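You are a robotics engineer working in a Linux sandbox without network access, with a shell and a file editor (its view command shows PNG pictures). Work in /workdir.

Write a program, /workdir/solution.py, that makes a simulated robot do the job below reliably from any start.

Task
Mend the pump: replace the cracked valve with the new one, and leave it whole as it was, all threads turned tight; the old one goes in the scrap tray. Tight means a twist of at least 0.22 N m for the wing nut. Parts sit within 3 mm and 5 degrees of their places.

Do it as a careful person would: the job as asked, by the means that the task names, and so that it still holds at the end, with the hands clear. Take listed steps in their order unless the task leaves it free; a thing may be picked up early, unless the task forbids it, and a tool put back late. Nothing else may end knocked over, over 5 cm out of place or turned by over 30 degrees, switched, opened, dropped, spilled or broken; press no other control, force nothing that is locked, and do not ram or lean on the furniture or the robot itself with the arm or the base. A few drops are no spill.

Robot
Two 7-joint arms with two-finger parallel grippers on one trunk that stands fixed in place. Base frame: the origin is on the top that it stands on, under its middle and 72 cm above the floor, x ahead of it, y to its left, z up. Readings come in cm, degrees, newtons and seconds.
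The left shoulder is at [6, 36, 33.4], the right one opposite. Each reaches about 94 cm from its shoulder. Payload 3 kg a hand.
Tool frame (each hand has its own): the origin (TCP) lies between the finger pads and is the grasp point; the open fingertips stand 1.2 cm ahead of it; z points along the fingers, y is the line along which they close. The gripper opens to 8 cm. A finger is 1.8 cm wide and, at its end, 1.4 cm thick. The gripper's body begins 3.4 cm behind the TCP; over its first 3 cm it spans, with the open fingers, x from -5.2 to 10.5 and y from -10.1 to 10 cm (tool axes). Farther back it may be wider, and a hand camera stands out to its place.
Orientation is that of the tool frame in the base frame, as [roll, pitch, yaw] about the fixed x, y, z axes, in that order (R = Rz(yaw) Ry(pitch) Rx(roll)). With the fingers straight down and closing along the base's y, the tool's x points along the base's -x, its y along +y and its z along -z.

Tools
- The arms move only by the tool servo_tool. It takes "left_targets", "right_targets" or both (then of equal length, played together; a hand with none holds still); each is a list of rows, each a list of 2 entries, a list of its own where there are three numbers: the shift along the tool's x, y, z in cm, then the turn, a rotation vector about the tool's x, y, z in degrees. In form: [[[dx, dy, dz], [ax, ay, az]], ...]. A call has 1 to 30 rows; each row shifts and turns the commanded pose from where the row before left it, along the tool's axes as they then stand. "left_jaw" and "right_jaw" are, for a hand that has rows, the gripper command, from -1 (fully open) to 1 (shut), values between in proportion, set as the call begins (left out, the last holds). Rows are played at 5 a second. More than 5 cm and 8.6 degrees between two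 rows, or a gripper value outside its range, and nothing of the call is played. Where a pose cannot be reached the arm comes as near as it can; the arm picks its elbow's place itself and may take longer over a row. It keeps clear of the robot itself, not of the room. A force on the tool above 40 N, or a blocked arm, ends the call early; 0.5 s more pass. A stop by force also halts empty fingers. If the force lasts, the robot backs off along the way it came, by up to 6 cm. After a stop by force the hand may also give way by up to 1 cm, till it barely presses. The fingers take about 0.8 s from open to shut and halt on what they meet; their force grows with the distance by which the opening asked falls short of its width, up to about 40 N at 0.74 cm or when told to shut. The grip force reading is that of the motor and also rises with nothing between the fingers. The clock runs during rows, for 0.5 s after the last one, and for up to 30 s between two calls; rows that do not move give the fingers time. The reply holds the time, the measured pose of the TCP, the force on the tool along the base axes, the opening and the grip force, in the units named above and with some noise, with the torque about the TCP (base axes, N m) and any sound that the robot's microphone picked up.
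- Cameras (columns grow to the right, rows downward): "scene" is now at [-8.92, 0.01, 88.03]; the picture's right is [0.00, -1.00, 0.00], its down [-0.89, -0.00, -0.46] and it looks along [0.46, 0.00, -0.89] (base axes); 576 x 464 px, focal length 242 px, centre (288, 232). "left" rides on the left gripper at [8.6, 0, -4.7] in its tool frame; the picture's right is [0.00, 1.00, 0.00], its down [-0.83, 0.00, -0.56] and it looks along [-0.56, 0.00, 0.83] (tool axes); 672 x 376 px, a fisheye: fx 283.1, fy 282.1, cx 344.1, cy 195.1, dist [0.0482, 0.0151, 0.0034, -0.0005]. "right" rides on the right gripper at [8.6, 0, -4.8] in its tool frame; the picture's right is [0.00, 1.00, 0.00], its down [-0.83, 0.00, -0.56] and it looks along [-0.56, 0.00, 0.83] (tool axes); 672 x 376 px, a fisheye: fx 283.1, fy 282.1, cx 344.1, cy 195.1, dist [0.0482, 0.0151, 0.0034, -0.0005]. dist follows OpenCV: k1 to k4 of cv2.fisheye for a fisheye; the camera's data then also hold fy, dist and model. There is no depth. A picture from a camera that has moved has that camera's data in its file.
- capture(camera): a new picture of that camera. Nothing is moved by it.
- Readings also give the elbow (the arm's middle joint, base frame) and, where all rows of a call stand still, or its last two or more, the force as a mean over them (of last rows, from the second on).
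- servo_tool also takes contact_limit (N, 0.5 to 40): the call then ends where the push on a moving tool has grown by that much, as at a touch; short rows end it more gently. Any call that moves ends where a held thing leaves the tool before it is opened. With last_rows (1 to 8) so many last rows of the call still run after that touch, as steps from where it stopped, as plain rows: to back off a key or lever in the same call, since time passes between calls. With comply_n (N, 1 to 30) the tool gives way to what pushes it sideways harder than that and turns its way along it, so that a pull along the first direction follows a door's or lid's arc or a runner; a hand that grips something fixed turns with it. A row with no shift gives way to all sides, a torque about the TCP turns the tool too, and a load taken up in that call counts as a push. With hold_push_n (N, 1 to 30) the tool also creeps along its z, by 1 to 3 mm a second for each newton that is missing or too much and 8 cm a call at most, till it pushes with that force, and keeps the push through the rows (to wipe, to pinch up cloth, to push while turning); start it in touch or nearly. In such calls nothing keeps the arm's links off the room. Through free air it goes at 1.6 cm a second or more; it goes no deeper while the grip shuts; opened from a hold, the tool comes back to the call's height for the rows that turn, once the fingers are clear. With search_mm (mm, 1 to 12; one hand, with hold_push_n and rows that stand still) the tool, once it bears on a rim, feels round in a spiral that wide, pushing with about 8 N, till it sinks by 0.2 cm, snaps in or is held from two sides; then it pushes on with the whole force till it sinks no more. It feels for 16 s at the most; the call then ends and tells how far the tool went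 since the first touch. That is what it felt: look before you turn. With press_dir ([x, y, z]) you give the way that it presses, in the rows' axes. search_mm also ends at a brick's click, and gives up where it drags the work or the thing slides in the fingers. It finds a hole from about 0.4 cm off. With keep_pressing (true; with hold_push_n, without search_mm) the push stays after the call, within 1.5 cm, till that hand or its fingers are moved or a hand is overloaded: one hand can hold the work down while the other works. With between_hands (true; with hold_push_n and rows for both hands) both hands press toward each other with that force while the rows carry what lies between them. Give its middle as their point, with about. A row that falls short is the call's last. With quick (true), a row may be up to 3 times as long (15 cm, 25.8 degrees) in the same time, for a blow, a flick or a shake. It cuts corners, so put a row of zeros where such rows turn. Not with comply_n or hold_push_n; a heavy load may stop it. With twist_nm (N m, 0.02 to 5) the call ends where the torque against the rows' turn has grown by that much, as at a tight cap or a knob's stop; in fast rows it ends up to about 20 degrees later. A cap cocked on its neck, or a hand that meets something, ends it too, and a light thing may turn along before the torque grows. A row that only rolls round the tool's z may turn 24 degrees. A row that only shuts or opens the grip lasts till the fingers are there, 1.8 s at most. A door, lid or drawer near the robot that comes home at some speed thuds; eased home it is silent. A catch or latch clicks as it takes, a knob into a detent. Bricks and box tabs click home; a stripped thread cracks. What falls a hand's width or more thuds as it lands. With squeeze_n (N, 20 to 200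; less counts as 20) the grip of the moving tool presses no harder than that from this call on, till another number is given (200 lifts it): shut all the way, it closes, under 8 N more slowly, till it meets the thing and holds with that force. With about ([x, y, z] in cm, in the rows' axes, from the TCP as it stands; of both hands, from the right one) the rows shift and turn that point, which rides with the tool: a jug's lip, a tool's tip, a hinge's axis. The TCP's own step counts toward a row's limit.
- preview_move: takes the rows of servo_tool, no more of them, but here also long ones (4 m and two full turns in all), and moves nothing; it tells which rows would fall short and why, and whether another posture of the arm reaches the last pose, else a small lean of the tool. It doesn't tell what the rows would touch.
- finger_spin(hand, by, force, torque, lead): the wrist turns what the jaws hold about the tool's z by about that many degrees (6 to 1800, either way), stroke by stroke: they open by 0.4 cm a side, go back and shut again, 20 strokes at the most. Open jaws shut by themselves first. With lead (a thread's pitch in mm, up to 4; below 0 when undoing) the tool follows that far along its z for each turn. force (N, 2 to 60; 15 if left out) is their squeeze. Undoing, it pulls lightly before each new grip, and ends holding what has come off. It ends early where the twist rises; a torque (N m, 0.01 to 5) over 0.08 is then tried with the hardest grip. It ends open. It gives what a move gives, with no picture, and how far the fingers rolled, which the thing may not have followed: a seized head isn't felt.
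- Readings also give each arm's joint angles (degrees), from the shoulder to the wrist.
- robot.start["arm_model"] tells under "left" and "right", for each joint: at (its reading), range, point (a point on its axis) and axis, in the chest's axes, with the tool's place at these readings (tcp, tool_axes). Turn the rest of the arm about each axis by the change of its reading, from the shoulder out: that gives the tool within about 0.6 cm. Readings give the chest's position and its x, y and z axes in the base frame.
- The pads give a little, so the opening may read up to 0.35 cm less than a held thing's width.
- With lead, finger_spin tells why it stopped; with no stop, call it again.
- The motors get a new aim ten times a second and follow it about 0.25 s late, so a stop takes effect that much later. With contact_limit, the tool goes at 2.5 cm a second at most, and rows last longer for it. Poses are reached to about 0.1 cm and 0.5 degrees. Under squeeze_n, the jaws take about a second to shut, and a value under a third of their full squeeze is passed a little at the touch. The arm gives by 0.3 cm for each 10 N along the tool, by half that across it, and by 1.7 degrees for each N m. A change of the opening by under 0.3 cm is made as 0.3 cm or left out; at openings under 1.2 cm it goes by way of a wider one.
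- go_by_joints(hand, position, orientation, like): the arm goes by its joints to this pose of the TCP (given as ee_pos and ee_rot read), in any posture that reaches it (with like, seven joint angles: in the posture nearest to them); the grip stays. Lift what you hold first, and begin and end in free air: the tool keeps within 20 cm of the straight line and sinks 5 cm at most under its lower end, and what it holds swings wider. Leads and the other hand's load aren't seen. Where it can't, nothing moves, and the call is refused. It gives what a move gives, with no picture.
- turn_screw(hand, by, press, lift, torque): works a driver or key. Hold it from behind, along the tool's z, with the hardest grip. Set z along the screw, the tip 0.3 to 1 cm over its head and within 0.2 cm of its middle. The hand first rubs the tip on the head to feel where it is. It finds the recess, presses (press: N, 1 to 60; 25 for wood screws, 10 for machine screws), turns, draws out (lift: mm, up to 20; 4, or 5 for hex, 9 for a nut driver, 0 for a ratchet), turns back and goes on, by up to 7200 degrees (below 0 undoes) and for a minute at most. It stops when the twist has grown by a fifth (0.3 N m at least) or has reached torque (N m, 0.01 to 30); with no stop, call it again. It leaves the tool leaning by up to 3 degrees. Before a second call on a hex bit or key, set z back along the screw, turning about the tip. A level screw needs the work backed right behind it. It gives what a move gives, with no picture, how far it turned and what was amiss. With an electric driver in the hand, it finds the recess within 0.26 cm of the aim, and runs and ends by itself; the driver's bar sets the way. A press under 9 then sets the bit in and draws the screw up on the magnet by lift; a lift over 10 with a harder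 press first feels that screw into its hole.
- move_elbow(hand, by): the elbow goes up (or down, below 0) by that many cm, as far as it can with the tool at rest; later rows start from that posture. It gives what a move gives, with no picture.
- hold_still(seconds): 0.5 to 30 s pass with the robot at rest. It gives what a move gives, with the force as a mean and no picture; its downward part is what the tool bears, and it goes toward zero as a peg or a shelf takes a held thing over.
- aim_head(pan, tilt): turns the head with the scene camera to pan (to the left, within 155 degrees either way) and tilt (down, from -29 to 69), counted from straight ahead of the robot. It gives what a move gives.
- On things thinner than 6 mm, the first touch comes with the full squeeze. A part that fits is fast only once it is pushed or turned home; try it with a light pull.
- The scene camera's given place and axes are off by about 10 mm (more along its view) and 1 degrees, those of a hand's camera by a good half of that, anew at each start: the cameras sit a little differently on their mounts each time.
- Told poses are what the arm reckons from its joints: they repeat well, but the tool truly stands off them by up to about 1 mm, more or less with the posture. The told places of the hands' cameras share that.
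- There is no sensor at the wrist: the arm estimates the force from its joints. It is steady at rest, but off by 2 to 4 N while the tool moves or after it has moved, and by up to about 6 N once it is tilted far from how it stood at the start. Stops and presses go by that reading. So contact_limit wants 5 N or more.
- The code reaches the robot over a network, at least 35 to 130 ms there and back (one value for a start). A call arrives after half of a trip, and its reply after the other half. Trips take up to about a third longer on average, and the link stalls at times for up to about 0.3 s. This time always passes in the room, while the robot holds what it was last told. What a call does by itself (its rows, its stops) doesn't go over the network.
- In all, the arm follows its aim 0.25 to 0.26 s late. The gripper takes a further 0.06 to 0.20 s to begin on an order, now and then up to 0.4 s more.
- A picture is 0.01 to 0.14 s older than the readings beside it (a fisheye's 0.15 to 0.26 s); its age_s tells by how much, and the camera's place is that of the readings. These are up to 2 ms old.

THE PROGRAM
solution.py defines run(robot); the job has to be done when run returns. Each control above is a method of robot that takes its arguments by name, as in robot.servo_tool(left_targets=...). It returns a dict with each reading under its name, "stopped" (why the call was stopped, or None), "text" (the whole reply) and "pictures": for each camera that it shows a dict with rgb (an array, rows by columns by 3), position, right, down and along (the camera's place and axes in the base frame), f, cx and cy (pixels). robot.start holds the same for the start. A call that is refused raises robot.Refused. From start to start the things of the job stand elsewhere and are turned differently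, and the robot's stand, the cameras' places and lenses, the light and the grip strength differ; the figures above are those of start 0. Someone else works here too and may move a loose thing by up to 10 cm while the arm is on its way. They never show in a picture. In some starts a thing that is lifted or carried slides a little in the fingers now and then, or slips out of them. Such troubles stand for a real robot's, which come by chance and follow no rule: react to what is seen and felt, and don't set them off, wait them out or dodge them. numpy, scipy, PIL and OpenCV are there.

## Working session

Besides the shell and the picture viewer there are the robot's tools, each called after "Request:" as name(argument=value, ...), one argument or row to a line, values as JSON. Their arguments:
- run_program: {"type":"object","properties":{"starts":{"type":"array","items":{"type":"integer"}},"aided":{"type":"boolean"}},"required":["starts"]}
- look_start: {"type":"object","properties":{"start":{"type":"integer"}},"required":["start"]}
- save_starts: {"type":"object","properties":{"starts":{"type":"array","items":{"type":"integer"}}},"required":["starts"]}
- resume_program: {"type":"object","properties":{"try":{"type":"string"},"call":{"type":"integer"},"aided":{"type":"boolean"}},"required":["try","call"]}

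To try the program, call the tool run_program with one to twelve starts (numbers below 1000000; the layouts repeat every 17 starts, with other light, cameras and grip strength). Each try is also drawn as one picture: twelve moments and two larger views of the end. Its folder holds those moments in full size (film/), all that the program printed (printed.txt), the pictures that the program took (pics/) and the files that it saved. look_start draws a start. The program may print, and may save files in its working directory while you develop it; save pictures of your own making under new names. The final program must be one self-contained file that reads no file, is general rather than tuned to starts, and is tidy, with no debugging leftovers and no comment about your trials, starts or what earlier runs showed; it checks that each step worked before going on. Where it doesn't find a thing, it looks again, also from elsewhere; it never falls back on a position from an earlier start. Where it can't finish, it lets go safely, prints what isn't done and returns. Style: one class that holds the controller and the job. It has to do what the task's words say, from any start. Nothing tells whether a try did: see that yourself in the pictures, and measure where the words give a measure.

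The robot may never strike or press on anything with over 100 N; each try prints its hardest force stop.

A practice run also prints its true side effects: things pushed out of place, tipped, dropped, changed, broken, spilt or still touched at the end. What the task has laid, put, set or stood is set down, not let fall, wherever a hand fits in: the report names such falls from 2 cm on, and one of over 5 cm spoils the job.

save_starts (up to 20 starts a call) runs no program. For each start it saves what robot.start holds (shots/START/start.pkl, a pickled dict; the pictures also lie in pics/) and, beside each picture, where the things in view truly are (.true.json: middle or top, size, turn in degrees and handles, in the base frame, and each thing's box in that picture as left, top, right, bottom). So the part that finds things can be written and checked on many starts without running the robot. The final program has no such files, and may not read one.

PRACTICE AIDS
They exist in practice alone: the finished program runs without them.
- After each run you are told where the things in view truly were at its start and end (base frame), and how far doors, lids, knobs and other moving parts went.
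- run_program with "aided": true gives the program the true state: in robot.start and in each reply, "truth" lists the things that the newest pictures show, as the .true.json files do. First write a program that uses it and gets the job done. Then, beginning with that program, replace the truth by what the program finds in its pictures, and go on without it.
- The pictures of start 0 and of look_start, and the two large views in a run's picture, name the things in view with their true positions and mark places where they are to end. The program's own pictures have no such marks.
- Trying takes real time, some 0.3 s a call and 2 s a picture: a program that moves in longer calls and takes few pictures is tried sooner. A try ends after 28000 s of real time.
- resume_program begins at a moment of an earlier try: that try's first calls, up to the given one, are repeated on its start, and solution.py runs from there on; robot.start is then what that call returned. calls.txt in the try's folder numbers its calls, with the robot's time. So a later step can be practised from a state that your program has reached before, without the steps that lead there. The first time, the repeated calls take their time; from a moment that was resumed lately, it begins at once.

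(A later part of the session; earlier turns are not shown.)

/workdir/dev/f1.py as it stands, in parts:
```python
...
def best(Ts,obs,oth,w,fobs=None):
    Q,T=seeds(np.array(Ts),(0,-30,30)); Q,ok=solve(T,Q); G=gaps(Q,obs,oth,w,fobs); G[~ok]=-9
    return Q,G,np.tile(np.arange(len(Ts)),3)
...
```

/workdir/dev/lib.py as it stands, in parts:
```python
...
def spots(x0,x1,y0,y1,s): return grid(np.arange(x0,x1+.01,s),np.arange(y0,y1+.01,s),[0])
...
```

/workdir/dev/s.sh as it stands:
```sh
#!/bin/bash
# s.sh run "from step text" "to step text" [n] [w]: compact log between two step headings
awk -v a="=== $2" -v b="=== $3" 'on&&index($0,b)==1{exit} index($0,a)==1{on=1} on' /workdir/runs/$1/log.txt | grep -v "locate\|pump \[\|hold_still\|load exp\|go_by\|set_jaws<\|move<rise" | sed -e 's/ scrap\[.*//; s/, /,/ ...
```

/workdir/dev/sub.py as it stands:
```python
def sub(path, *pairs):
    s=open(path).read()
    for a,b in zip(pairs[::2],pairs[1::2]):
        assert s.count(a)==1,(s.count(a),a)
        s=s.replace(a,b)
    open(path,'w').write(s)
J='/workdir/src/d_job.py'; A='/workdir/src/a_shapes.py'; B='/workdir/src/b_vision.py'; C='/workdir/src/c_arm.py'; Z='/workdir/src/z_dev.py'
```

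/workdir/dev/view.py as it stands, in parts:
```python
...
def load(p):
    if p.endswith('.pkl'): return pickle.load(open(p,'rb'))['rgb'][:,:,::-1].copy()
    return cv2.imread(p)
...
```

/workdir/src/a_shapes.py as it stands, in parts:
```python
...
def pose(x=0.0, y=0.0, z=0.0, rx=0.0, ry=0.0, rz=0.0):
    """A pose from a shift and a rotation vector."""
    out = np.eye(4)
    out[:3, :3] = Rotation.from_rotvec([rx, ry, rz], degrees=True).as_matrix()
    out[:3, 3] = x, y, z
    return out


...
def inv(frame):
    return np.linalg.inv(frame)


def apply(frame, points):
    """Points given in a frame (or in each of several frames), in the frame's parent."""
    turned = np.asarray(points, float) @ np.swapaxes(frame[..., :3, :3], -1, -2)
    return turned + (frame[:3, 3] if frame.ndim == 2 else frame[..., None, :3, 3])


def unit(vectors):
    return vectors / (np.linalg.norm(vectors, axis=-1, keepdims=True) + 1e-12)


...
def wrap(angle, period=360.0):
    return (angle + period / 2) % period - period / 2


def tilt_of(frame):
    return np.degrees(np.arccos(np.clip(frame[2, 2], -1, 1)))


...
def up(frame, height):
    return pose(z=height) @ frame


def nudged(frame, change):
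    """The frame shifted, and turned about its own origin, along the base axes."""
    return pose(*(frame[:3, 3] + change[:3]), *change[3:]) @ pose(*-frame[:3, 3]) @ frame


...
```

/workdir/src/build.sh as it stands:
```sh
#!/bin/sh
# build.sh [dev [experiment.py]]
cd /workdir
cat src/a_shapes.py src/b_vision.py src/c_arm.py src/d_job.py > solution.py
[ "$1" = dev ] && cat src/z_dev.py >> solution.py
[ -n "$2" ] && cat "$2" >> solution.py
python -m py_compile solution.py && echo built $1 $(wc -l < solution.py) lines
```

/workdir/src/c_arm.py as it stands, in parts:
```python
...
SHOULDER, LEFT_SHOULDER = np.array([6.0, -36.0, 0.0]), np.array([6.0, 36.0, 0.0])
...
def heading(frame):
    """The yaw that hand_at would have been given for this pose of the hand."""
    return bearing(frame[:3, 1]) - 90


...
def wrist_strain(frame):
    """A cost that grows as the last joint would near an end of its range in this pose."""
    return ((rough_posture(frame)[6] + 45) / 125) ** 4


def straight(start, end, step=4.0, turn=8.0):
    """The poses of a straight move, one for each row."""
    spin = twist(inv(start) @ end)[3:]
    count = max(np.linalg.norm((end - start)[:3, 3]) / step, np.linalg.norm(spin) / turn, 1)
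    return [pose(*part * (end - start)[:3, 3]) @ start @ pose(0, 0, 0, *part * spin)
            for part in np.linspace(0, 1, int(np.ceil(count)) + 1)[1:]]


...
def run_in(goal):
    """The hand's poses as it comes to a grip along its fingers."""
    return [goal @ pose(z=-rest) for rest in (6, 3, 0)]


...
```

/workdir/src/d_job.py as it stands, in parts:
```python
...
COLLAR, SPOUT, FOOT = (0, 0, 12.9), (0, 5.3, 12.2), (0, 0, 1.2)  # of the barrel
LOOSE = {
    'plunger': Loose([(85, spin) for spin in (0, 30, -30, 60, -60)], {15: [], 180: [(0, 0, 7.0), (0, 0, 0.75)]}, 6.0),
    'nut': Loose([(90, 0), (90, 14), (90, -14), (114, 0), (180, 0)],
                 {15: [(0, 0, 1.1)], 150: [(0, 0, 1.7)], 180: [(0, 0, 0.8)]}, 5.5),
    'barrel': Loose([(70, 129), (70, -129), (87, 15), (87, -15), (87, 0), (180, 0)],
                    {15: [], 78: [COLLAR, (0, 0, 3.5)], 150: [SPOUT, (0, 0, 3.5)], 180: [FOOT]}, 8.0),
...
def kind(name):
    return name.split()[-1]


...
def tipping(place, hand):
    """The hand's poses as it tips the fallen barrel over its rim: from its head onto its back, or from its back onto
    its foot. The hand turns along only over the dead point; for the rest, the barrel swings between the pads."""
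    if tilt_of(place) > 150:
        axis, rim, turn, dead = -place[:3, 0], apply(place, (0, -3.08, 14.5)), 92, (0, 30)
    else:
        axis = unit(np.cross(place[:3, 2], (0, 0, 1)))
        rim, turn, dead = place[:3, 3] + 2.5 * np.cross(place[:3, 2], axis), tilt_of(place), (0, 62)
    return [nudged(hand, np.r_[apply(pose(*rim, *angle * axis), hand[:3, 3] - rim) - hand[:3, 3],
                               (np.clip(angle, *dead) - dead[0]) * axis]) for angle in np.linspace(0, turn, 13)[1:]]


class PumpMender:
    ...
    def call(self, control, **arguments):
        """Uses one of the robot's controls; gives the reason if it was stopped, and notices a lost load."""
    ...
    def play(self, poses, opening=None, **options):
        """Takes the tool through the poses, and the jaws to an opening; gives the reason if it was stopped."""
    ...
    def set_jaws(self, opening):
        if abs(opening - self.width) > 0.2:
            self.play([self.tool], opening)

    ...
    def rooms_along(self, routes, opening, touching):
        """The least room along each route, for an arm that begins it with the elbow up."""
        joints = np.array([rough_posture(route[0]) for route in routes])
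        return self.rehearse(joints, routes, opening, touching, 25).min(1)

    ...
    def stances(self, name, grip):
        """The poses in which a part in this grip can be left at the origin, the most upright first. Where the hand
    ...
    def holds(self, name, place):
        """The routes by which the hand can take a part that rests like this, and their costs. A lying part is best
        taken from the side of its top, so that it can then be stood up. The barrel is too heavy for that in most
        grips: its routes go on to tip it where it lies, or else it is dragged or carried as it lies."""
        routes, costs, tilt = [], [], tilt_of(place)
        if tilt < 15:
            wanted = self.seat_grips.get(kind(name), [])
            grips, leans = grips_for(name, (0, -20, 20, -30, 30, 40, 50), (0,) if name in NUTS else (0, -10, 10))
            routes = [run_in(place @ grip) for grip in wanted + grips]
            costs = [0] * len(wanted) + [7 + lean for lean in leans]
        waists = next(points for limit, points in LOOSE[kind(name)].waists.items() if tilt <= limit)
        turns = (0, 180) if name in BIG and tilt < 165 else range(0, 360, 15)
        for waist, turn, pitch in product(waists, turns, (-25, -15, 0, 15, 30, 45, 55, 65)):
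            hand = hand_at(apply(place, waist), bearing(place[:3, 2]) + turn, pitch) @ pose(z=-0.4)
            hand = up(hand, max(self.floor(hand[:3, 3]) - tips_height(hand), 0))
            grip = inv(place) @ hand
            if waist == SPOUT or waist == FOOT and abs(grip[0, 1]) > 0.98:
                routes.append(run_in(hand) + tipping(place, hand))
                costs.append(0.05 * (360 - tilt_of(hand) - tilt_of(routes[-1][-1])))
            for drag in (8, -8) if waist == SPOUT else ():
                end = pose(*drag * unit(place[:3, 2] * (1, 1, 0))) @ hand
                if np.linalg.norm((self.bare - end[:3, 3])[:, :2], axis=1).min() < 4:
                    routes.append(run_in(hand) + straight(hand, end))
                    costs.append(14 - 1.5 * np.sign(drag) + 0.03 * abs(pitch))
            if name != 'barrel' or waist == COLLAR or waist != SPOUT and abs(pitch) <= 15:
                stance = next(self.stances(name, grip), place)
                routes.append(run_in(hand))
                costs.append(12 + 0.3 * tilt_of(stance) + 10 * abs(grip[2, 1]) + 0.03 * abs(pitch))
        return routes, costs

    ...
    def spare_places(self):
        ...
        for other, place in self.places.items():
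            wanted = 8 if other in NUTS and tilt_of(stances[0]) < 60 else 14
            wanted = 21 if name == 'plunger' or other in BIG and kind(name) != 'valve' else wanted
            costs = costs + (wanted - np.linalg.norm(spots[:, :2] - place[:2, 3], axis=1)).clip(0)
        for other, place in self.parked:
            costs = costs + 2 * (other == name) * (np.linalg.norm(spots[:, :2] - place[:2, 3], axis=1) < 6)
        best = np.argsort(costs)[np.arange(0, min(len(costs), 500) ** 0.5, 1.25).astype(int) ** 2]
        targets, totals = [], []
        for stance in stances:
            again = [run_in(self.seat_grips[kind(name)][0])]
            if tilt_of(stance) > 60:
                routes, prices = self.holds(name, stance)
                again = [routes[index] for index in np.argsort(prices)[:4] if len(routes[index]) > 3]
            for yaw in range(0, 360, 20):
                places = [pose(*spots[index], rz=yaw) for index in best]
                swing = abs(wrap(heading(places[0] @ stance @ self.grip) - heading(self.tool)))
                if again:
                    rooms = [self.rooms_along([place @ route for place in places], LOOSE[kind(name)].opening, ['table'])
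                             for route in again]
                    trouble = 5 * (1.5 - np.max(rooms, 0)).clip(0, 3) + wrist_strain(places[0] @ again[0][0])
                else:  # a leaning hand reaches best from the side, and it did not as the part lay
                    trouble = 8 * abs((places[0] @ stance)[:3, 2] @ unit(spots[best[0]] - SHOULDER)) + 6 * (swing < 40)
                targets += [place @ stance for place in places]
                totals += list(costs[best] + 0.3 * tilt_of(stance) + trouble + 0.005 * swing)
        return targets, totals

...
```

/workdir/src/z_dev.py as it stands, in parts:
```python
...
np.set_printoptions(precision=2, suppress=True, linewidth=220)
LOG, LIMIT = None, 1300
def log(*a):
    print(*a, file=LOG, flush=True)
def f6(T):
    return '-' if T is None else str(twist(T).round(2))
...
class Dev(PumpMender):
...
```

```bash
cd /workdir && K=barrel dev/s.sh 034_start146 "put in the barrel" "xxx" 140 190 | grep -v "^Trace\|File\|\^\^" | head -120
```

```text
=== put in the barrel (snap_204) t=318.2 cpu=1
#206 323.1 pick 14 {jaw-1.0} p[41.57,6.84,18.76] r[-179.9,0.1,-58.5] F[1.1,-0.8,0.7] Tz0.1 w7.99 
 reach [41.55 6.81 12.9 ] yaw 122 lean [0. 0.] room 0.9 of 88
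 view_211 barrel[29.1,12.6,5.9]/-119/87
 sight barrel NONE 
 sight barrel [23.35 16.55 2.47] yaw 61 tilt 87 upset
#213 342.2 pick 24 {jaw-1.0} p[34.5,8.79,14.53] r[-179.9,-15.1,150.5] F[1.2,0.1,0.5] Tz0.06 w7.99 
 reach [33.17 9.59 8.74] yaw 330 lean [-0. 15.] room 0.5 of 54
 view_216 barrel[29.1,12.6,5.9]/-119/87
 sight barrel [23.24 16.6 2.72] yaw 62 tilt 87 upset
#217 349.4 move<take<pick 2 p[33.78,9.22,11.72] r[-179.9,-15.1,150.6] F[-0.1,-1.2,0.6] Tz0.11 w7.99 
#218 351.3 take<pick<bring 3 {lim12} p[33.14,9.55,8.9] r[-179.9,-15.1,151.1] F[1.0,-1.0,0.5] Tz0.02 w7.99 
#219 352.8 take<pick<bring 1 {jaw1.0} p[33.15,9.68,9.09] r[179.5,-14.7,151.2] F[1.3,0.5,4.0] Tz-0.01 w1.69 
#220 354.0 pick<bring<go 3 p[39.94,5.8,9.01] r[-179.6,-14.7,151.0] F[-1.9,1.4,7.0] Tz-0.01 w1.69 
#222 356.9 move<let_go<pick 3 p[41.43,4.88,14.43] r[-179.4,-15.1,150.9] F[1.0,-0.8,0.3] Tz0.01 w3.49 
 view_224 barrel[35.5,9.0,5.9]/-127/87
 sight barrel [29.8 13.21 2.49] yaw 54 tilt 87 upset
#226 369.5 pick 9 {jaw-1.0} p[31.25,12.21,8.94] r[179.8,15.1,143.7] F[-0.3,-0.2,0.6] Tz0.12 w7.99 
 reach [32.54 11.21 3.07] yaw 324 lean [ 0. -15.] room 0.6 of 54
 view_229 barrel[35.5,9.0,5.9]/-127/87
 sight barrel [29.98 13.21 2.49] yaw 54 tilt 87 upset
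#230 376.3 move<settle<take 1 p[31.48,12.09,8.93] r[179.8,15.0,143.7] F[-1.2,-0.1,0.8] Tz0.12 w7.99 
#231 377.3 move<take<pick 2 p[32.05,11.68,5.99] r[179.9,14.9,143.6] F[0.7,-0.8,0.9] Tz0.13 w7.99 
#232 379.2 take<pick<bring 4 {lim12} p[32.72,11.22,3.1] r[179.9,14.9,143.6] F[-0.3,-0.9,1.0] Tz0.07 w7.99 
#233 380.9 take<pick<bring 1 {jaw1.0} p[32.7,11.19,3.06] r[-179.8,15.2,143.6] F[-0.7,-1.3,0.4] Tz-0.1 w4.9 
#236 417.8 reach 23 p[43.0,6.43,7.35] r[-164.2,14.9,-86.5] F[-0.3,0.2,-6.4] Tz0.17 w4.9 
 reach [43.03 6.41 3.25] yaw 89 lean [ 14.82 -15.42] room 1.5 of 1296
#238 420.0 set_down<put_aside<insert 4 {lim15} p[42.98,6.37,4.39] r[-165.0,15.9,-87.1] F[1.7,0.1,1.5] Tz0.03 w4.93 
#239 421.6 set_down<put_aside<insert 5 {lim6} p[43.1,6.36,3.27] r[-164.4,14.9,-86.9] F[1.3,-3.2,3.7] Tz-0.02 w4.93 
#241 424.8 move<let_go<set_down 3 p[41.5,4.87,8.61] r[-164.0,13.9,-86.8] F[1.1,0.5,1.0] Tz-0.01 w6.73 
 view_243 barrel[42.4,9.8,5.9]/-2/87
 sight barrel [43.06 2.74 2.51] yaw 179 tilt 87 upset
#245 437.8 pick 13 {jaw-1.0} p[41.92,17.91,13.92] r[-179.9,-30.1,-90.6] F[-1.5,-1.2,0.4] Tz0.1 w7.99 
 reach [41.85 14.86 8.63] yaw 89 lean [-0. 30.] room 0.8 of 54
 view_250 barrel[42.4,9.8,5.9]/-2/87
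 sight barrel NONE upset
 sight barrel NONE upset
#252 456.4 outlooks 11 {jaw-1.0} p[39.62,-4.5,22.07] r[-179.7,0.1,-115.5] F[-0.4,-0.8,-0.3] Tz-0.02 w7.99 
 reach [39.62 -4.48 22. ] yaw 64 lean [-0. 0.] room 4.0 of 9
 view_255 barrel[42.4,9.8,5.9]/-2/87
 sight barrel [43.01 2.53 2.49] yaw 179 tilt 86 upset
#257 490.8 pick 10 {jaw-1.0} p[41.92,17.63,13.88] r[-180.0,-29.9,-90.4] F[-1.4,-1.4,-0.1] Tz0.14 w7.99 
 reach [41.84 14.59 8.74] yaw 90 lean [-0. 30.] room 1.1 of 54
 view_260 barrel[42.4,9.8,5.9]/-2/87
 sight barrel [43.14 2.71 2.37] yaw 180 tilt 86 upset
#262 499.2 pick 4 {jaw-1.0} p[42.99,17.75,13.94] r[-180.0,-30.3,-90.0] F[-1.3,-1.4,0.1] Tz0.05 w7.99 
 reach [43. 14.75 8.77] yaw 90 lean [ 0. 30.] room 0.6 of 54
 view_265 barrel[42.4,9.8,5.9]/-2/87
 sight barrel NONE upset
 sight barrel NONE upset
#267 516.1 outlooks 10 {jaw-1.0} p[39.77,-4.6,21.98] r[179.8,0.1,-114.8] F[0.3,-0.7,0.2] Tz-0.08 w7.99 
 reach [39.75 -4.54 22. ] yaw 65 lean [ 0. -0.] room 4.0 of 9
 view_270 barrel[42.4,9.8,5.9]/-2/87
 sight barrel [43.01 2.52 2.53] yaw 179 tilt 87 upset
#272 550.4 pick 10 {jaw-1.0} p[41.93,17.64,13.95] r[179.8,-30.1,-90.3] F[-1.6,-1.9,0.4] Tz0.08 w7.99 
 reach [41.86 14.6 8.74] yaw 90 lean [-0. 30.] room 1.1 of 54
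 view_275 barrel[42.4,9.8,5.9]/-2/87
 sight barrel [42.87 2.61 2.77] yaw 178 tilt 88 upset
#276 557.4 move<settle<take 1 p[41.83,17.71,13.86] r[-179.6,-29.9,-91.2] F[-0.2,-1.8,-0.5] Tz-0.01 w7.99 
#277 558.5 move<take<pick 2 p[41.73,16.41,11.47] r[179.8,-30.0,-91.3] F[-0.8,-2.0,-0.3] Tz0.09 w7.99 
#278 560.4 take<pick<bring 4 {lim12} p[41.76,14.65,8.67] r[179.8,-30.0,-91.4] F[-0.8,-1.2,-0.1] Tz0.11 w7.99 
#279 561.8 take<pick<bring 1 {jaw1.0} p[41.73,14.72,8.76] r[179.9,-29.9,-90.9] F[-0.7,-2.3,1.3] Tz0.19 w1.69 
#280 566.5 pick<bring<go 20 p[41.47,-5.42,13.7] r[-179.6,32.4,-91.1] F[0.2,-3.2,20.4] Tz0.24 w1.69 
#282 569.7 move<let_go<pick 3 p[41.04,-8.39,17.76] r[-179.9,31.9,-91.4] F[1.4,-0.2,0.6] Tz0.2 w3.49 
!!! RuntimeError('the hand did not get where it should (out of reach)') ['bring:1516','pick:1237','let_go:1209','move:697','travel:703']
#283 570.6 back_off<<module><_run_code 1 p[41.05,-8.36,17.73] r[-180.0,31.8,-91.4] F[1.4,-0.2,0.7] Tz0.2 w3.49 
=== put in the barrel (snap_283) t=570.6 cpu=229
 view_285 barrel[40.6,-8.7,3.1]/-15/70
 sight barrel [43.33 -1.33 2.25] yaw 166 tilt 70 upset
#287 587.8 pick 30 {jaw-1.0} p[42.38,-2.54,13.46] r[-179.9,15.0,51.7] F[-0.1,-1.7,-0.1] Tz0.07 w7.99 
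#288 588.8 pick 1 {jaw-1.0} p[42.44,-2.52,9.69] r[-179.9,14.8,51.6] F[0.0,-0.8,0.6] Tz-0.06 w7.99 
 reach [41.36 -3.81 3.86] yaw 231 lean [ 0. -15.] room -0.1 of 22
 view_291 barrel[40.6,-8.7,3.1]/-15/70
 sight barrel [43.31 -1.47 2.37] yaw 165 tilt 70 upset
#292 595.6 move<settle<take 1 p[42.29,-2.77,9.77] r[-179.9,14.8,51.6] F[-0.3,-1.1,0.4] Tz-0.08 w7.99 
#293 596.7 move<take<pick 2 p[41.83,-3.37,6.88] r[179.8,15.2,51.5] F[-0.9,-2.2,0.6] Tz-0.05 w7.99 
#294 598.5 take<pick<bring 4 {lim12} p[41.27,-3.95,3.94] r[180.0,15.0,51.2] F[-0.1,-1.0,0.6] Tz-0.07 w7.99 
#295 600.3 take<pick<bring 1 {jaw1.0} p[41.26,-3.94,3.94] r[-179.9,15.0,51.2] F[0.2,-1.3,0.7] Tz-0.12 w4.97 
!!! KeyError('out of time') ['bring:1516','pick:1239','rise:715','move:697','travel:700','play:691','call:666','f:1595']
 try: d.run()
 while steps and self.attempt(*steps[0]):
 step()
 try: step()
 self.pick(name)
 self.rise(3.0)
 self.move(up(self.tool,height),2.0)
 self.travel(straight(self.tool,target,step),**options)
 stopped = self.play(poses,**options)
 stopped = self.call('servo_tool',**{f'{self.hand}_targets': rows[:30]},**options)
 reply = getattr(self.robot,control)(**arguments)
 if DEV.state['t'] > LIMIT: raise KeyError('out of time')
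KeyError: 'out of time'

END 600.3 MB 178
```

```bash
cd /workdir && cp src/d_job.py dev/d_job_v9.py && python - <<'E'
exec(open('dev/sub.py').read())
sub(J,
'''    """The hand's poses as it tips the fallen barrel over its rim: from its head onto its back, or from its back onto
    its foot. The hand turns along only over the dead point; for the rest, the barrel swings between the pads."""
    if tilt_of(place) > 150:
        axis, rim, turn, dead = -place[:3, 0], apply(place, (0, -3.08, 14.5)), 92, (0, 30)
    else:
        axis = unit(np.cross(place[:3, 2], (0, 0, 1)))
        rim, turn, dead = place[:3, 3] + 2.5 * np.cross(place[:3, 2], axis), tilt_of(place), (0, 62)
    return [nudged(hand, np.r_[apply(pose(*rim, *angle * axis), hand[:3, 3] - rim) - hand[:3, 3],
                               (np.clip(angle, *dead) - dead[0]) * axis]) for angle in np.linspace(0, turn, 13)[1:]]
''',
'''    """The hand's poses as it tips the barrel, which stands on its head, over its rim onto its back.
    The hand turns along only over the dead point; for the rest, the barrel swings between the pads."""
    axis, rim = -place[:3, 0], apply(place, (0, -3.08, 14.5))
    arm = hand[:3, 3] - rim
    return [nudged(hand, np.r_[apply(pose(0, 0, 0, *angle * axis), arm) - arm, min(angle, 30) * axis])
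            for angle in np.linspace(0, 92, 13)[1:]]
''',
'''        taken from the side of its top, so that it can then be stood up. The barrel is too heavy for that in most
        grips: its routes go on to tip it where it lies, or else it is dragged or carried as it lies."""''',
'''        taken from the side of its top, so that it can then be stood up; else it is carried as it lies.
        The routes to a barrel that stands on its head go on to tip it over."""''',
'''            if waist == SPOUT or waist == FOOT and abs(grip[0, 1]) > 0.98:
                routes.append(run_in(hand) + tipping(place, hand))
                costs.append(0.05 * (360 - tilt_of(hand) - tilt_of(routes[-1][-1])))
            for drag in (8, -8) if waist == SPOUT else ():
                end = pose(*drag * unit(place[:3, 2] * (1, 1, 0))) @ hand
                if np.linalg.norm((self.bare - end[:3, 3])[:, :2], axis=1).min() < 4:
                    routes.append(run_in(hand) + straight(hand, end))
                    costs.append(14 - 1.5 * np.sign(drag) + 0.03 * abs(pitch))
            if name != 'barrel' or waist == COLLAR or waist != SPOUT and abs(pitch) <= 15:
                stance = next(self.stances(name, grip), place)
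                routes.append(run_in(hand))
                costs.append(12 + 0.3 * tilt_of(stance) + 10 * abs(grip[2, 1]) + 0.03 * abs(pitch))
''',
'''            if waist == FOOT and abs(grip[0, 1]) > 0.98:
                routes.append(run_in(hand) + tipping(place, hand))
                costs.append(0.05 * (360 - tilt_of(hand) - tilt_of(routes[-1][-1])))
            if name != 'barrel' or waist in (COLLAR, SPOUT) or abs(pitch) <= 15:
                stance = next(self.stances(name, grip), place)
                lean = 5 * abs(tilt_of(grip) - 135) if waist == SPOUT else abs(pitch)
                routes.append(run_in(hand))
                costs.append(12 + 0.3 * tilt_of(stance) + 10 * abs(grip[2, 1]) + 0.03 * lean)
''',
'''        for stance in stances:
            again = [run_in(self.seat_grips[kind(name)][0])]
            if tilt_of(stance) > 60:
                routes, prices = self.holds(name, stance)
                again = [routes[index] for index in np.argsort(prices)[:4] if len(routes[index]) > 3]
            for yaw in range(0, 360, 20):
                places = [pose(*spots[index], rz=yaw) for index in best]
                swing = abs(wrap(heading(places[0] @ stance @ self.grip) - heading(self.tool)))
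                if again:
                    rooms = [self.rooms_along([place @ route for place in places], LOOSE[kind(name)].opening, ['table'])
                             for route in again]
                    trouble = 5 * (1.5 - np.max(rooms, 0)).clip(0, 3) + wrist_strain(places[0] @ again[0][0])
                else:  # a leaning hand reaches best from the side, and it did not as the part lay
                    trouble = 8 * abs((places[0] @ stance)[:3, 2] @ unit(spots[best[0]] - SHOULDER)) + 6 * (swing < 40)
                targets += [place @ stance for place in places]
                totals += list(costs[best] + 0.3 * tilt_of(stance) + trouble + 0.005 * swing)
''',
'''        again = run_in(self.seat_grips[kind(name)][0])
        for stance, yaw in product(stances, range(0, 360, 20)):
            places = [pose(*spots[index], rz=yaw) for index in best]
            swing = abs(wrap(heading(places[0] @ stance @ self.grip) - heading(self.tool)))
            if tilt_of(stance) <= 60:
                rooms = self.rooms_along([place @ again for place in places], LOOSE[kind(name)].opening, ['table'])
                trouble = 5 * (1.5 - rooms).clip(0, 3) + wrist_strain(places[0] @ again[0])
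            else:  # a leaning hand reaches best from the side, and it did not as the part lay
                trouble = 8 * abs((places[0] @ stance)[:3, 2] @ unit(spots[best[0]] - SHOULDER)) + 6 * (swing < 40)
            targets += [place @ stance for place in places]
            totals += list(costs[best] + 0.3 * tilt_of(stance) + trouble + 0.005 * swing)
''')
E
src/build.sh dev; cat dev/mock.py | head -90; nproc
```

```text
built dev 1667 lines
"""kinematic mock: checks planning only"""
import sys,json,pickle,time,traceback,inspect
exec(''.join(open(f'/workdir/src/{n}.py').read() for n in ('a_shapes','b_vision','c_arm','d_job')))
np.set_printoptions(precision=1,suppress=True,linewidth=200)
def things(i):
    d={}
    for t in json.load(open(f'/workdir/shots/{i}/pics/000_scene.true.json'))['things']: d.setdefault(t['name'],t)
    return d
class Robot:
    class Refused(Exception): pass
    def __init__(s,i):
        s.start=pickle.load(open(f'/workdir/shots/{i}/start.pkl','rb')); s.q={h:np.array(s.start[h+'_joint angles']) for h in ('left','right')}; s.w={'left':8,'right':8}; s.t=0; s.lim=np.array(s.start['arm_model']['right']['range']); s.next_w=0; s.tz=0
    def out(s,stopped=None):
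        o={'stopped':stopped,'text':''}
        for h in s.q:
            T=sided(h,link_frames(s.q[h])[8])
            o.update({h+'_ee_pos':T[:3,3],h+'_ee_rot':Rotation.from_matrix(T[:3,:3]).as_euler('xyz',degrees=True),h+'_joint angles':s.q[h],h+'_grip_width':s.w[h],h+'_contact_force':[0,0,0],h+'_ft_torque':[0,0,s.tz],h+'_finger_force':0})
        return o
    def servo_tool(s,**k):
        h='left' if 'left_targets' in k else 'right'; rows=k[h+'_targets']; jaw=k.get(h+'_jaw')
        T=sided(h,link_frames(s.q[h])[8]); assert len(rows)<=30
        for a,b in rows:
            assert np.linalg.norm(a)<=5 and np.linalg.norm(b)<=8.6,(a,b)
            T=T@pose(*a,*b); s.q[h]=follow(s.q[h][None],sided(h,T)[None],s.lim,4)[0][0]; s.t+=.2
        s.t+=.6; s.tz+=.1
        if jaw is not None: s.w[h]=max(4*(1-jaw),s.next_w if jaw==1 else 0); s.tz=0
        return s.out()
    def preview_move(s,**k): return {'text':'ok'}
    def hold_still(s,**k): s.t+=.5; return s.out()
    def go_by_joints(s,hand,position,orientation,like):
        s.q[hand]=np.array(like); s.nj=getattr(s,'nj',0)+1; assert np.linalg.norm(sided(hand,link_frames(like)[8])[:3,3]-position)<.5
        s.t+=3; return s.out()
class M(PumpMender):
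    def __init__(s,i):
        super().__init__(Robot(i)); s.d=things(i); s.i=i; s.log=[]; s.rng=np.random.default_rng(i); s.asides=0; s.high={}
    def look(s,camera='right'): return None
    def survey(s):
        d=s.d; s.place_pump(pose(*d['pump plunger']['centre'][:2],0,rz=90)); s.park_other_arm()
        for n in NUTS: s.places[n]=up(s.places[n],-.72)
        for yaw in (70,160,115):
            above=s.places['foot'][:3,3]
            s.reach([[hand_at(above+(0,0,34),yaw+turn)@pose(x=back)] for back in(4,8,12) for turn in(0,-15,15)],0.5*np.arange(9),8.0)
        s.places['leaflet']=pose(*d['leaflet']['centre'][:2],0,rz=d['leaflet']['yaw']+180); s.places['new valve']=pose(*d['new valve']['centre'][:2],rz=d['new valve']['yaw']+180); s.places['tray']=pose(*d['scrap']['top'][:2],0,rz=d['scrap']['yaw'])
        s.bare=lattice((14,27,0),1)+(38,-17,0); s.wall=s.places['foot'][0,3]+45.5
    def sight_pump(s,v): pass
    def sight_load(s,v): pass
    def sight_seat(s,name,v):
        if name in s.released: s.places[name]=s.released[name]
        return True
    def crank(s,hand,start,end,*a,**k):
        r=super().crank(hand,start,end,*a,**k); n=min(NUTS,key=lambda n:np.linalg.norm((s.seat(n)-hand)[:2,3]))
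        s.places[n]=pose(*s.seat(n)[:2,3],19.62 if end>start else 18.9,rz=heading(hand)+360*end+np.sign(end-start)*(35+s.rng.uniform(-15,15))); return r
    def sight(s,name,*a):
        if name in s.released:
            T=s.released[name]; t=tilt_of(T); c=apply(T,s.skins[name].mean(0))*(1,1,0); ax=bearing(T[:3,2])+90
            if t<{'nut':38,'valve':75}.get(kind(name),8): s.places[name]=s.resting(name,pose(rz=bearing(T[:3,0])),c); s.upset.discard(name)
            elif t>170: s.places[name]=T
            else: r=min(LOOSE[kind(name)].rests,key=lambda r:abs(r[0]-t)+.01*abs(wrap(r[1]-np.degrees(np.arctan2(T[2,0],T[2,1]))))); s.places[name]=s.resting(name,pose(rz=ax)@pose(rx=r[0])@pose(rz=r[1]),c)
        return True
    def travel(s,poses,**k):
        if s.held: s.high.setdefault(s.held,[]).extend([f'{np.mean(poses,0)[2,3]:.0f}/{len(poses)}/x{np.max(poses,0)[0,3]:.0f}'] if len(poses)>5 and level_gap(poses[0],poses[-1])>8 else [])
        super().travel(poses,**k)
    def hold(s,name,grip):
        s.tip_from=s.places[name]; super().hold(name,grip)
    def release(s):
        if 'pick' in [f.function for f in inspect.stack(0)[1:4]] and apart(s.tool,s.tip_from@s.grip)[1]>10:
            P=s.tip_from; s.tipped=True
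            if tilt_of(P)>150: rim,ax,t=apply(P,(0,-3.08,14.5)),-P[:3,0],92
            else: ax=unit(np.cross(P[:3,2],(0,0,1))); rim,t=P[:3,3]+2.5*np.cross(P[:3,2],ax),tilt_of(P)
            s.grip=inv(pose(*rim,*t*ax)@pose(*-rim)@P)@s.tool
        return super().release()
    def take(s,name,goal,*a):
        s.robot.next_w=PARTS[name].width; g=super().take(name,goal,*a); s.robot.next_w=0; return g
    def put_aside(s):
        s.asides+=1; n=s.held; super().put_aside(); s.__dict__.setdefault('spots',{})[n]=','.join(f'{x:.0f}' for x in s.released[n][:2,3])
    def approach(s,routes,costs,opening,touching=(),**k):
        t=time.time(); who=[f.function for f in inspect.stack(0)[1:4] if f.function!='reach'][0]
        i=super().approach(routes,costs,opening,touching,**k)
        if i is None: s.log.append(f'   {who:10s} {str(s.held):9s} NONE best room {s.rooms_along(routes,opening,touching).max():.1f}')
        else:
            g=min(routes[i],key=lambda T:round(T[2,3],2)); r=s.rehearse(s.joints[None],[routes[i]],opening,touching).min()
            s.log.append(f'   {who:10s} {str(s.held):9s} {g[:3,3]} yaw {heading(g)%360:.0f}->{heading(routes[i][-1])%360:.0f} lean {twist(inv(hand_at((0,0,0),heading(g)))@g)[3:5]} room {r:.1f} q {s.joints.round()} t {s.robot.t:.0f} cpu {time.time()-t:.1f}')
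            s.q3=max(getattr(s,'q3',0),abs(s.joints[2])); s.worst=min(getattr(s,'worst',9),r)
        if '-v' in sys.argv: print(s.log.pop(),flush=True)
        return i
def one(i):
    m=M(i)
    try:
        for w,f in m.steps(): f()
        return f"{i} ok {round(m.robot.t)} worst {m.worst:.1f} reposes {getattr(m.robot,'nj',0)} qmax3 {m.q3:.0f} asides {m.asides} none {[l.split()[0] for l in m.log if 'NONE' in l]} high {' '.join(','.join(v) for v in m.high.values())} {[m.spots[k] for k in m.spots]} cpu {time.process_time():.0f}"
2
```

```bash
cd /workdir && export OMP_NUM_THREADS=1 && timeout 560 python dev/mockfall.py barrel 24 2>&1 | cut -c1-170
```

```text
ok barrel 0 rest (70, 129) at [ 20. -20.] top -75 ['0'] 41s
ok barrel 1 rest (70, -129) at [ 30. -18.] top 62 ['0'] 19s
ok barrel 2 rest (87, 15) at [14. -5.] top 62 ['0'] 18s
ok barrel 3 rest (87, -15) at [ 19. -26.] top 66 ['0'] 16s
ok barrel 4 rest (87, 0) at [ 30. -11.] top -99 ['0'] 44s
ok barrel 5 rest (180, 0) at [26.  1.] top 96 ['T88', '0'] 28s
ok barrel 6 rest (70, 129) at [ 17. -17.] top 43 ['0'] 18s
ok barrel 7 rest (70, -129) at [20.  4.] top -171 ['0'] 19s
ok barrel 8 rest (87, 15) at [25.  3.] top 51 ['87', '0'] 51s
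ok barrel 9 rest (87, -15) at [25. -3.] top -120 ['0'] 22s
ok barrel 10 rest (87, 0) at [ 31. -22.] top -152 ['0'] 21s
ok barrel 11 rest (180, 0) at [  1. -24.] top -116 ['180', '180', '180', 'T88', '0', '!'] 82s
ok barrel 12 rest (70, 129) at [  6. -17.] top -7 ['0'] 21s
ok barrel 13 rest (70, -129) at [  8. -27.] top -109 ['70', '0'] 44s
ok barrel 14 rest (87, 15) at [28. -6.] top 107 ['87', '0'] 44s
ok barrel 15 rest (87, -15) at [ 23. -17.] top 75 ['0'] 18s
ok barrel 16 rest (87, 0) at [11. -6.] top -82 ['0'] 22s
ok barrel 17 rest (180, 0) at [ 27. -24.] top 111 ['180', '180', '180', 'T88', '0', '!'] 97s
ok barrel 18 rest (70, 129) at [20. -6.] top -45 ['0'] 23s
ok barrel 19 rest (70, -129) at [13. -7.] top 167 ['0'] 19s
ok barrel 20 rest (87, 15) at [ 25. -23.] top 179 ['0'] 20s
ok barrel 21 rest (87, -15) at [ 32. -22.] top -143 ['87', '0'] 61s
ok barrel 22 rest (87, 0) at [18. -7.] top -72 ['0'] 22s
ok barrel 23 rest (180, 0) at [22. -6.] top -44 ['180', 'T88', '0'] 47s
```

```bash
cd /workdir && sed -i 's/LOG, LIMIT = None, 1300/LOG, LIMIT = None, 640/' src/z_dev.py && src/build.sh dev && sed -i 's/LOG, LIMIT = None, 640/LOG, LIMIT = None, 1300/' src/z_dev.py
```

```text
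built dev 1667 lines
```

Request:
resume_program(
  try="runs/028_start146",
  call=204,
  aided=true,
)

```text
start 146: the program ran to its end; ended at 670 s after 140 calls; force stops 0; side effects: none; picture: runs/035_start146/film.png
truly, at the start (base frame, cm): new valve middle [16.0, -5.0, 1.1], turned 63.0 degrees; pump barrel middle [8.9, 15.0, 12.6], turned -90.0 degrees; pump plunger middle [12.0, 15.0, 17.9], turned -90.0 degrees; wing nut middle [12.0, 21.4, 20.1], turned -90.0 degrees; wing nut middle [12.0, 8.6, 20.1], turned -90.0 degrees; scrap top [4.0, -21.0, 0.4], turned 0.0 degrees; leaflet middle [36.2, 51.4, 13.3], turned -78.0 degrees
truly, at the end (base frame, cm): new valve middle [11.9, 15.1, 6.1], turned -91.0 degrees; pump barrel middle [35.4, 13.6, 5.9], turned 57.0 degrees; pump plunger middle [36.0, -21.1, 8.1], turned -100.0 degrees; wing nut middle [40.6, -3.1, 1.2], turned 54.0 degrees; wing nut middle [34.1, 1.3, 1.2], turned 65.0 degrees; cracked valve middle [2.3, -19.7, 1.5], turned -90.0 degrees; scrap top [4.0, -21.0, 0.4], turned 0.0 degrees; leaflet middle [36.4, 51.8, 13.3], turned -78.0 degrees
Trying to put in the barrel: the barrel does not stay where it is put
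CRASH KeyError('out of time')
```

```bash
cd /workdir && K=barrel dev/s.sh 035_start146 "put in the barrel" "put in the far" 140 190 | grep -v "^Trace\|File\|\^\^" | head -90
```

```text
=== put in the barrel (snap_204) t=318.2 cpu=1
#206 323.1 pick 14 {jaw-1.0} p[41.58,6.86,18.82] r[180.0,0.3,-58.3] F[0.9,-0.5,1.2] Tz0.01 w7.99 
 reach [41.55 6.81 12.9 ] yaw 122 lean [0. 0.] room 0.9 of 88
 view_211 barrel[29.1,12.6,5.9]/-119/87
 sight barrel NONE 
 sight barrel [23.36 16.55 2.48] yaw 61 tilt 87 upset
#213 341.9 pick 26 {jaw-1.0} p[35.86,8.06,13.96] r[179.8,-30.1,150.4] F[2.4,-1.2,1.1] Tz-0.02 w7.99 
 reach [33.25 9.53 8.7 ] yaw 330 lean [-0. 30.] room 1.1 of 22
 view_216 barrel[29.1,12.6,5.9]/-119/87
 sight barrel [23.43 16.67 2.34] yaw 61 tilt 86 upset
#217 348.8 move<take<pick 2 p[34.46,8.84,11.24] r[179.8,-30.1,150.5] F[2.4,-0.9,1.3] Tz0.13 w7.99 
#218 350.6 take<pick<bring 3 {lim12} p[33.22,9.51,8.76] r[-179.7,-29.8,149.8] F[2.6,-0.2,0.8] Tz0.12 w7.99 
#219 352.1 take<pick<bring 1 {jaw1.0} p[33.26,9.56,8.9] r[-179.9,-29.8,149.8] F[2.5,1.2,3.9] Tz0.06 w1.69 
#222 367.9 reach 30 p[28.93,4.28,16.43] r[141.3,12.5,-33.6] F[0.4,-1.1,-6.2] Tz-0.05 w1.69 
#223 371.4 reach 14 p[27.03,1.87,16.46] r[179.9,55.8,55.2] F[-1.0,-0.7,-6.4] Tz0.07 w1.69 
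 reach [26.93 1.88 12.51] yaw 235 lean [ -0.34 -55.97] room 3.2 of 1296
 view_226 barrel[26.8,3.4,10.6]/153/44
 load moved in hand by [-0. 0.01 -0.01 0.29 0.15 0.32]
#227 376.4 set_down<put_aside<insert 3 {lim15} p[26.9,1.83,14.81] r[179.2,56.0,55.1] F[-0.2,-1.6,-5.2] Tz0.06 w1.69 STOP stopped in row 3 : the force on the tool changed by as much as was as
#229 378.9 move<let_go<set_down 4 p[29.66,5.93,18.16] r[179.3,56.0,55.1] F[-0.9,-0.8,0.1] Tz0.04 w3.49 
 view_231 barrel[26.7,2.8,5.9]/163/87
 sight barrel [27.92 9.79 2.58] yaw -16 tilt 87 upset
#233 395.7 pick 30 {jaw-1.0} p[25.68,-3.6,18.21] r[-177.2,17.6,-89.8] F[0.0,-0.2,0.6] Tz0.12 w7.99 
#234 397.3 pick 4 {jaw-1.0} p[25.22,-4.56,14.21] r[-179.9,25.0,-105.8] F[0.2,0.0,1.2] Tz0.07 w7.99 
 reach [25.89 -2.18 8.74] yaw 74 lean [ 0. -25.] room 0.3 of 22
 view_237 barrel[26.7,2.8,5.9]/163/87
 sight barrel [27.93 9.79 2.47] yaw -16 tilt 87 upset
#238 404.9 move<take<pick 2 p[25.6,-3.34,11.45] r[179.9,25.3,-105.3] F[1.3,-0.2,1.5] Tz0.13 w7.99 
#239 406.7 take<pick<bring 4 {lim12} p[25.96,-2.13,8.73] r[180.0,24.9,-105.3] F[0.2,0.0,1.2] Tz0.05 w7.99 
#240 408.1 take<pick<bring 1 {jaw1.0} p[25.85,-2.13,8.74] r[179.8,24.8,-105.4] F[-1.0,0.4,1.4] Tz-0.02 w1.69 
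#243 424.5 reach 29 p[37.56,9.54,16.3] r[-179.2,-61.6,-17.6] F[-2.4,1.5,-4.9] Tz0.21 w1.69 
 reach [37.51 9.49 12.39] yaw 163 lean [-0.06 61.85] room 1.7 of 1296
 view_251 barrel[35.7,8.6,10.4]/-94/50
 load moved in hand by [-0. -0.02 0.01 -0.08 0.22 0.18]
#252 436.5 set_down<put_aside<insert 3 {lim15} p[37.5,9.58,14.59] r[179.8,-61.5,-16.8] F[-2.6,1.5,-3.5] Tz0.19 w1.69 STOP stopped in row 3 : the force on the tool changed by as much as was a
#254 439.0 move<let_go<set_down 4 p[32.49,10.99,17.46] r[179.8,-61.5,-16.7] F[-2.3,0.1,0.5] Tz0.3 w3.49 
 view_256 barrel[35.9,5.3,5.9]/-79/87
 sight barrel [28.78 4.45 2.74] yaw 102 tilt 87 upset
#258 455.8 pick 30 {jaw-1.0} p[42.03,6.1,17.42] r[-179.9,-12.9,-163.3] F[1.0,-0.6,0.7] Tz0.03 w7.99 
#259 456.8 pick 2 {jaw-1.0} p[42.45,5.79,14.59] r[179.9,-14.9,-168.8] F[-0.1,-1.1,1.1] Tz-0.06 w7.99 
 reach [40.85 5.49 8.84] yaw 11 lean [-0. 15.] room 0.5 of 22
 view_262 barrel[35.9,5.3,5.9]/-79/87
 sight barrel [28.77 4.57 2.52] yaw 101 tilt 86 upset
#263 464.2 move<take<pick 2 p[41.53,5.74,11.7] r[179.9,-14.9,-169.3] F[0.9,-1.0,0.4] Tz-0.05 w7.99 
#264 466.0 take<pick<bring 3 {lim12} p[40.76,5.45,8.85] r[179.9,-14.9,-169.3] F[1.3,-1.2,0.6] Tz-0.09 w7.99 
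#265 467.5 take<pick<bring 1 {jaw1.0} p[40.7,5.52,8.91] r[180.0,-14.8,-169.4] F[2.1,-0.9,2.1] Tz-0.11 w1.69 
#268 483.8 reach 27 p[40.73,7.05,16.31] r[179.0,71.3,-85.0] F[2.1,1.2,-4.6] Tz0.49 w1.69 
 reach [40.67 7.08 12.28] yaw 96 lean [ 0.02 -71.53] room 0.7 of 1296
 view_271 barrel[41.3,7.1,10.5]/10/32
 load moved in hand by [ 0. 0.01 -0.01 0.09 -0.24 -0.15]
#272 489.0 set_down<put_aside<insert 4 {lim15} p[40.66,7.13,14.83] r[180.0,71.6,-83.7] F[2.5,1.1,-3.5] Tz0.38 w1.69 STOP stopped in row 4 : the force on the tool changed by as much as was as
#274 491.5 move<let_go<set_down 4 p[41.28,1.42,16.73] r[179.9,71.7,-83.8] F[1.0,1.9,1.9] Tz0.38 w3.49 
 view_276 barrel[34.2,25.8,7.3]/44/180
 sight barrel [36.36 23.72 14.5 ] yaw -136 tilt 180 upset
#278 504.5 pick 13 {jaw-1.0} p[36.29,23.78,19.62] r[179.9,-0.2,-86.3] F[0.5,-1.6,0.1] Tz0.07 w7.99 
 reach [36.36 23.72 13.7 ] yaw 93 lean [ 0. -0.] room 1.8 of 104
 view_283 barrel[34.2,25.8,7.3]/44/180
 sight barrel [36.36 23.67 14.49] yaw -136 tilt 179 upset
#284 514.7 move<settle<take 1 p[36.38,23.6,19.66] r[179.9,-0.2,-92.7] F[0.0,-1.4,0.1] Tz-0.15 w7.99 
#285 515.7 move<take<pick 2 p[36.39,23.68,16.69] r[179.9,0.2,-92.6] F[1.3,-0.6,1.4] Tz0.06 w7.99 
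#286 517.6 take<pick<bring 3 {lim12} p[36.35,23.7,13.71] r[-179.9,0.2,-92.6] F[0.7,-1.1,0.2] Tz0.06 w7.99 
#287 519.4 take<pick<bring 1 {jaw1.0} p[36.35,23.69,13.7] r[-179.8,0.2,-92.6] F[1.1,0.4,0.0] Tz0.07 w4.93 
#290 526.7 reach 11 p[42.99,16.55,17.85] r[-179.8,0.9,-136.1] F[0.4,0.5,-5.3] Tz-0.02 w4.93 
 reach [43.01 16.46 13.71] yaw 43 lean [ 0.2 -0.84] room 3.9 of 324
#292 528.8 set_down<put_aside<insert 4 {lim15} p[43.03,16.47,14.66] r[-179.7,0.6,-137.1] F[0.6,-1.0,-5.7] Tz0.05 w4.93 
#293 530.8 set_down<put_aside<insert 5 {lim6} p[43.05,16.44,13.72] r[180.0,0.8,-136.6] F[-0.3,-0.7,-5.4] Tz0.02 w4.93 STOP stopped in row 5 : the force on the tool changed by as much as was 
#295 533.3 move<let_go<set_down 3 p[42.95,16.41,19.75] r[-180.0,0.8,-136.7] F[1.7,-0.8,1.3] Tz-0.1 w6.73 
 view_297 barrel[43.0,19.6,7.3]/0/180
 sight barrel [43.08 16.45 14.39] yaw 180 tilt 180 upset
#299 547.0 pick 12 {jaw-1.0} p[42.86,18.07,19.31] r[-179.8,-15.2,-83.8] F[-0.6,-1.5,1.4] Tz0.02 w7.99 
 reach [42.96 -0.44 2.62] yaw 95 lean [ 3.37 -14.82] room 1.4 of 104
 view_302 barrel[43.0,19.6,7.3]/0/180
 sight barrel [43.05 16.42 14.37] yaw -180 tilt 180 upset
#303 554.6 move<take<pick 2 p[42.97,17.31,16.51] r[-179.8,-14.8,-83.4] F[0.1,-0.4,1.1] Tz0.04 w7.99 
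#304 556.4 take<pick<bring 4 {lim12} p[43.01,16.5,13.57] r[179.6,-14.8,-83.2] F[-0.1,-1.8,-0.1] Tz-0.01 w7.99 
#305 558.2 take<pick<bring 1 {jaw1.0} p[43.04,16.47,13.54] r[179.7,-14.8,-83.3] F[0.6,-0.8,0.3] Tz-0.01 w5.0 
#306 562.0 pick<bring<go 16 p[43.04,-0.44,2.7] r[-176.4,14.8,-83.5] F[2.4,-1.7,3.2] Tz-0.14 w4.9 
#308 564.4 move<let_go<pick 3 p[42.86,-2.03,8.45] r[-176.4,14.5,-83.3] F[1.4,0.0,0.1] Tz0.17 w6.7 
!!! RuntimeError('the barrel does not stay where it is put') ['bring:1507']
#309 566.2 back_off<<module><_run_code 6 p[42.82,-2.0,19.41] r[-176.4,14.4,-83.3] F[1.2,-1.1,-0.9] Tz0.04 w6.7 
=== put in the barrel (snap_310) t=567.5 cpu=104
 view_312 barrel[42.6,5.8,5.9]/5/87
 sight barrel [43.36 -1.41 2.32] yaw -174 tilt 86 upset
#314 578.7 pick 9 {jaw-1.0} p[41.8,13.46,13.96] r[-179.8,-30.5,-84.3] F[-1.3,-2.0,0.2] Tz0.09 w7.99 
 reach [42.1 10.56 8.74] yaw 96 lean [-0. 30.] room 1.1 of 22
 view_317 barrel[42.6,5.8,5.9]/5/87
 sight barrel [43.39 -1.31 2.3 ] yaw -174 tilt 86 upset
#318 585.3 move<take<pick 2 p[41.95,12.24,11.31] r[-179.8,-29.8,-83.8] F[-1.0,-1.3,0.2] Tz0.27 w7.99 
#319 587.1 take<pick<bring 4 {lim12} p[42.17,10.63,8.67] r[179.6,-29.8,-84.1] F[-1.1,-1.5,0.8] Tz0.07 w7.99 
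#320 588.6 take<pick<bring 1 {jaw1.0} p[42.17,10.64,8.7] r[179.7,-29.8,-84.1] F[-0.9,-1.4,1.1] Tz0.01 w1.69 
```

```bash
cd /workdir && cp src/d_job.py dev/d_job_v10_spout.py && cp dev/d_job_v9.py src/d_job.py && head -3 runs/034_start146/calls.txt | cut -c1-150; sed -n '272,284p' runs/034_start146/calls.txt | cut -c1-150; ls runs/034_start146 | head -40 | tr '\n' ' '; cat dev/exp_drop.py | head -30
```

```text
1 0.2 s capture
2 3.1 s go_by_joints
3 6.3 s go_by_joints
272 550.4 s servo_tool
273 550.7 s preview_move
274 551.9 s hold_still
275 552.0 s capture
276 557.4 s servo_tool
277 558.5 s servo_tool
278 560.4 s servo_tool
279 561.8 s servo_tool
280 566.5 s servo_tool
281 568.5 s servo_tool
282 569.7 s servo_tool
283 570.6 s servo_tool
284 571.8 s hold_still
calls.txt film film.png log.txt pics printed.txt snap_204.pkl snap_283.pkl solution.py view_211.pkl view_216.pkl view_224.pkl view_229.pkl view_243.pkl view_250.pkl view_255.pkl view_260.pkl view_265.pkl view_270.pkl view_275.pkl view_285.pkl view_291.pkl class Dev(Dev):
    drops = 0
    def attempt(s, what, step):
        if not hasattr(s, 'rng'):
            s.rng = np.random.default_rng(int(abs(s.robot.start['pictures']['scene']['f'] + s.robot.start['right_ee_pos'][0]) * 1e4)); s.late = s.rng.random() < 0.4
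        s.what, s.drops, t = what, 0, s.state['t']
        ok = super().attempt(what, step); log('RESULT', what, 'ok' if ok else 'FAILED', s.drops, round(s.state['t'] - t)); return ok
    def travel(s, poses, **options):
        if s.held and not s.skip and s.hand == 'right' and len(poses) > 7 and s.drops < (2 if s.held in NUTS else 1) and not (s.late and 'take out' in s.what) and s.held not in s.upset and s.what != 'let go' and level_gap(poses[0], poses[-1]) > 8:
            if s.rng.random() < (0.75 if s.held in NUTS else 0.3 if s.held == 'plunger' else 0.6):
                s.drops += 1; k = s.rng.integers(2, min(len(poses) - 3, 14))
                s.play(poses[:k]); name = s.held; s.upset.add(name); s.slipped.add(name); s.held = None
                s.play(poses[k:k + 3], opening=s.width + 2); s.held = name; s.release()
                log('DROP', name, f6(s.released[name])); raise RuntimeError(f'the {name} slipped (test)')
        super().travel(poses, **options)
```

```bash
cd /workdir && cat > dev/exp_tip.py <<'E'
def run(robot):
    d = Dev(robot)
    v = pickle.load(open('/workdir/runs/034_start146/view_275.pkl', 'rb'))
    place = v['fits'][-1][2][0]; hand = d.tool
    log('place', f6(place), 'grip', f6(inv(place) @ hand))
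    def show():
        d.call('hold_still', seconds=0.5); d.call('capture', camera='scene')
        t = [t for t in d.state['truth'] if 'barrel' in t['name']]
        log('   ', d.state['right_ee_pos'], 'F', d.state['right_contact_force'], 'T', d.state['right_ft_torque'], [(x['centre'], x['yaw'], x.get('tilt')) for x in t])
    show()
    for p in tipping(place, hand):
        d.play(straight(d.tool, p, turn=4)); log('    aim', p[:3, 3]); show()
    d.call('capture', camera='right')
    d.set_jaws(d.width + 1.8); show()
    d.call('capture', camera='right')
E
src/build.sh dev dev/exp_tip.py
```

```text
built dev 1694 lines
```

Request:
resume_program(
  try="runs/034_start146",
  call=279,
  aided=true,
)

```text
start 146: the program ran to its end; ended at 593 s after 43 calls; force stops 1, the hardest at 40 N; side effects: none; picture: runs/036_start146/film.png
truly, at the start (base frame, cm): new valve middle [16.0, -5.0, 1.1], turned 63.0 degrees; pump barrel middle [8.9, 15.0, 12.6], turned -90.0 degrees; pump plunger middle [12.0, 15.0, 17.9], turned -90.0 degrees; wing nut middle [12.0, 21.4, 20.1], turned -90.0 degrees; wing nut middle [12.0, 8.6, 20.1], turned -90.0 degrees; scrap top [4.0, -21.0, 0.4], turned 0.0 degrees; leaflet middle [36.2, 51.4, 13.3], turned -78.0 degrees
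truly, at the end (base frame, cm): new valve middle [11.9, 15.1, 6.1], turned -91.0 degrees; pump barrel middle [43.7, 9.3, 5.9], turned 19.0 degrees; pump plunger middle [36.0, -21.1, 8.1], turned -100.0 degrees; wing nut middle [44.7, -3.8, 0.7], turned 20.0 degrees; wing nut middle [37.2, 0.5, 1.2], turned 29.0 degrees; cracked valve middle [2.3, -19.7, 1.5], turned -90.0 degrees; scrap top [4.0, -21.0, 0.4], turned 0.0 degrees; scrap tray middle [4.0, -21.0, 1.1], turned 0.0 degrees
```

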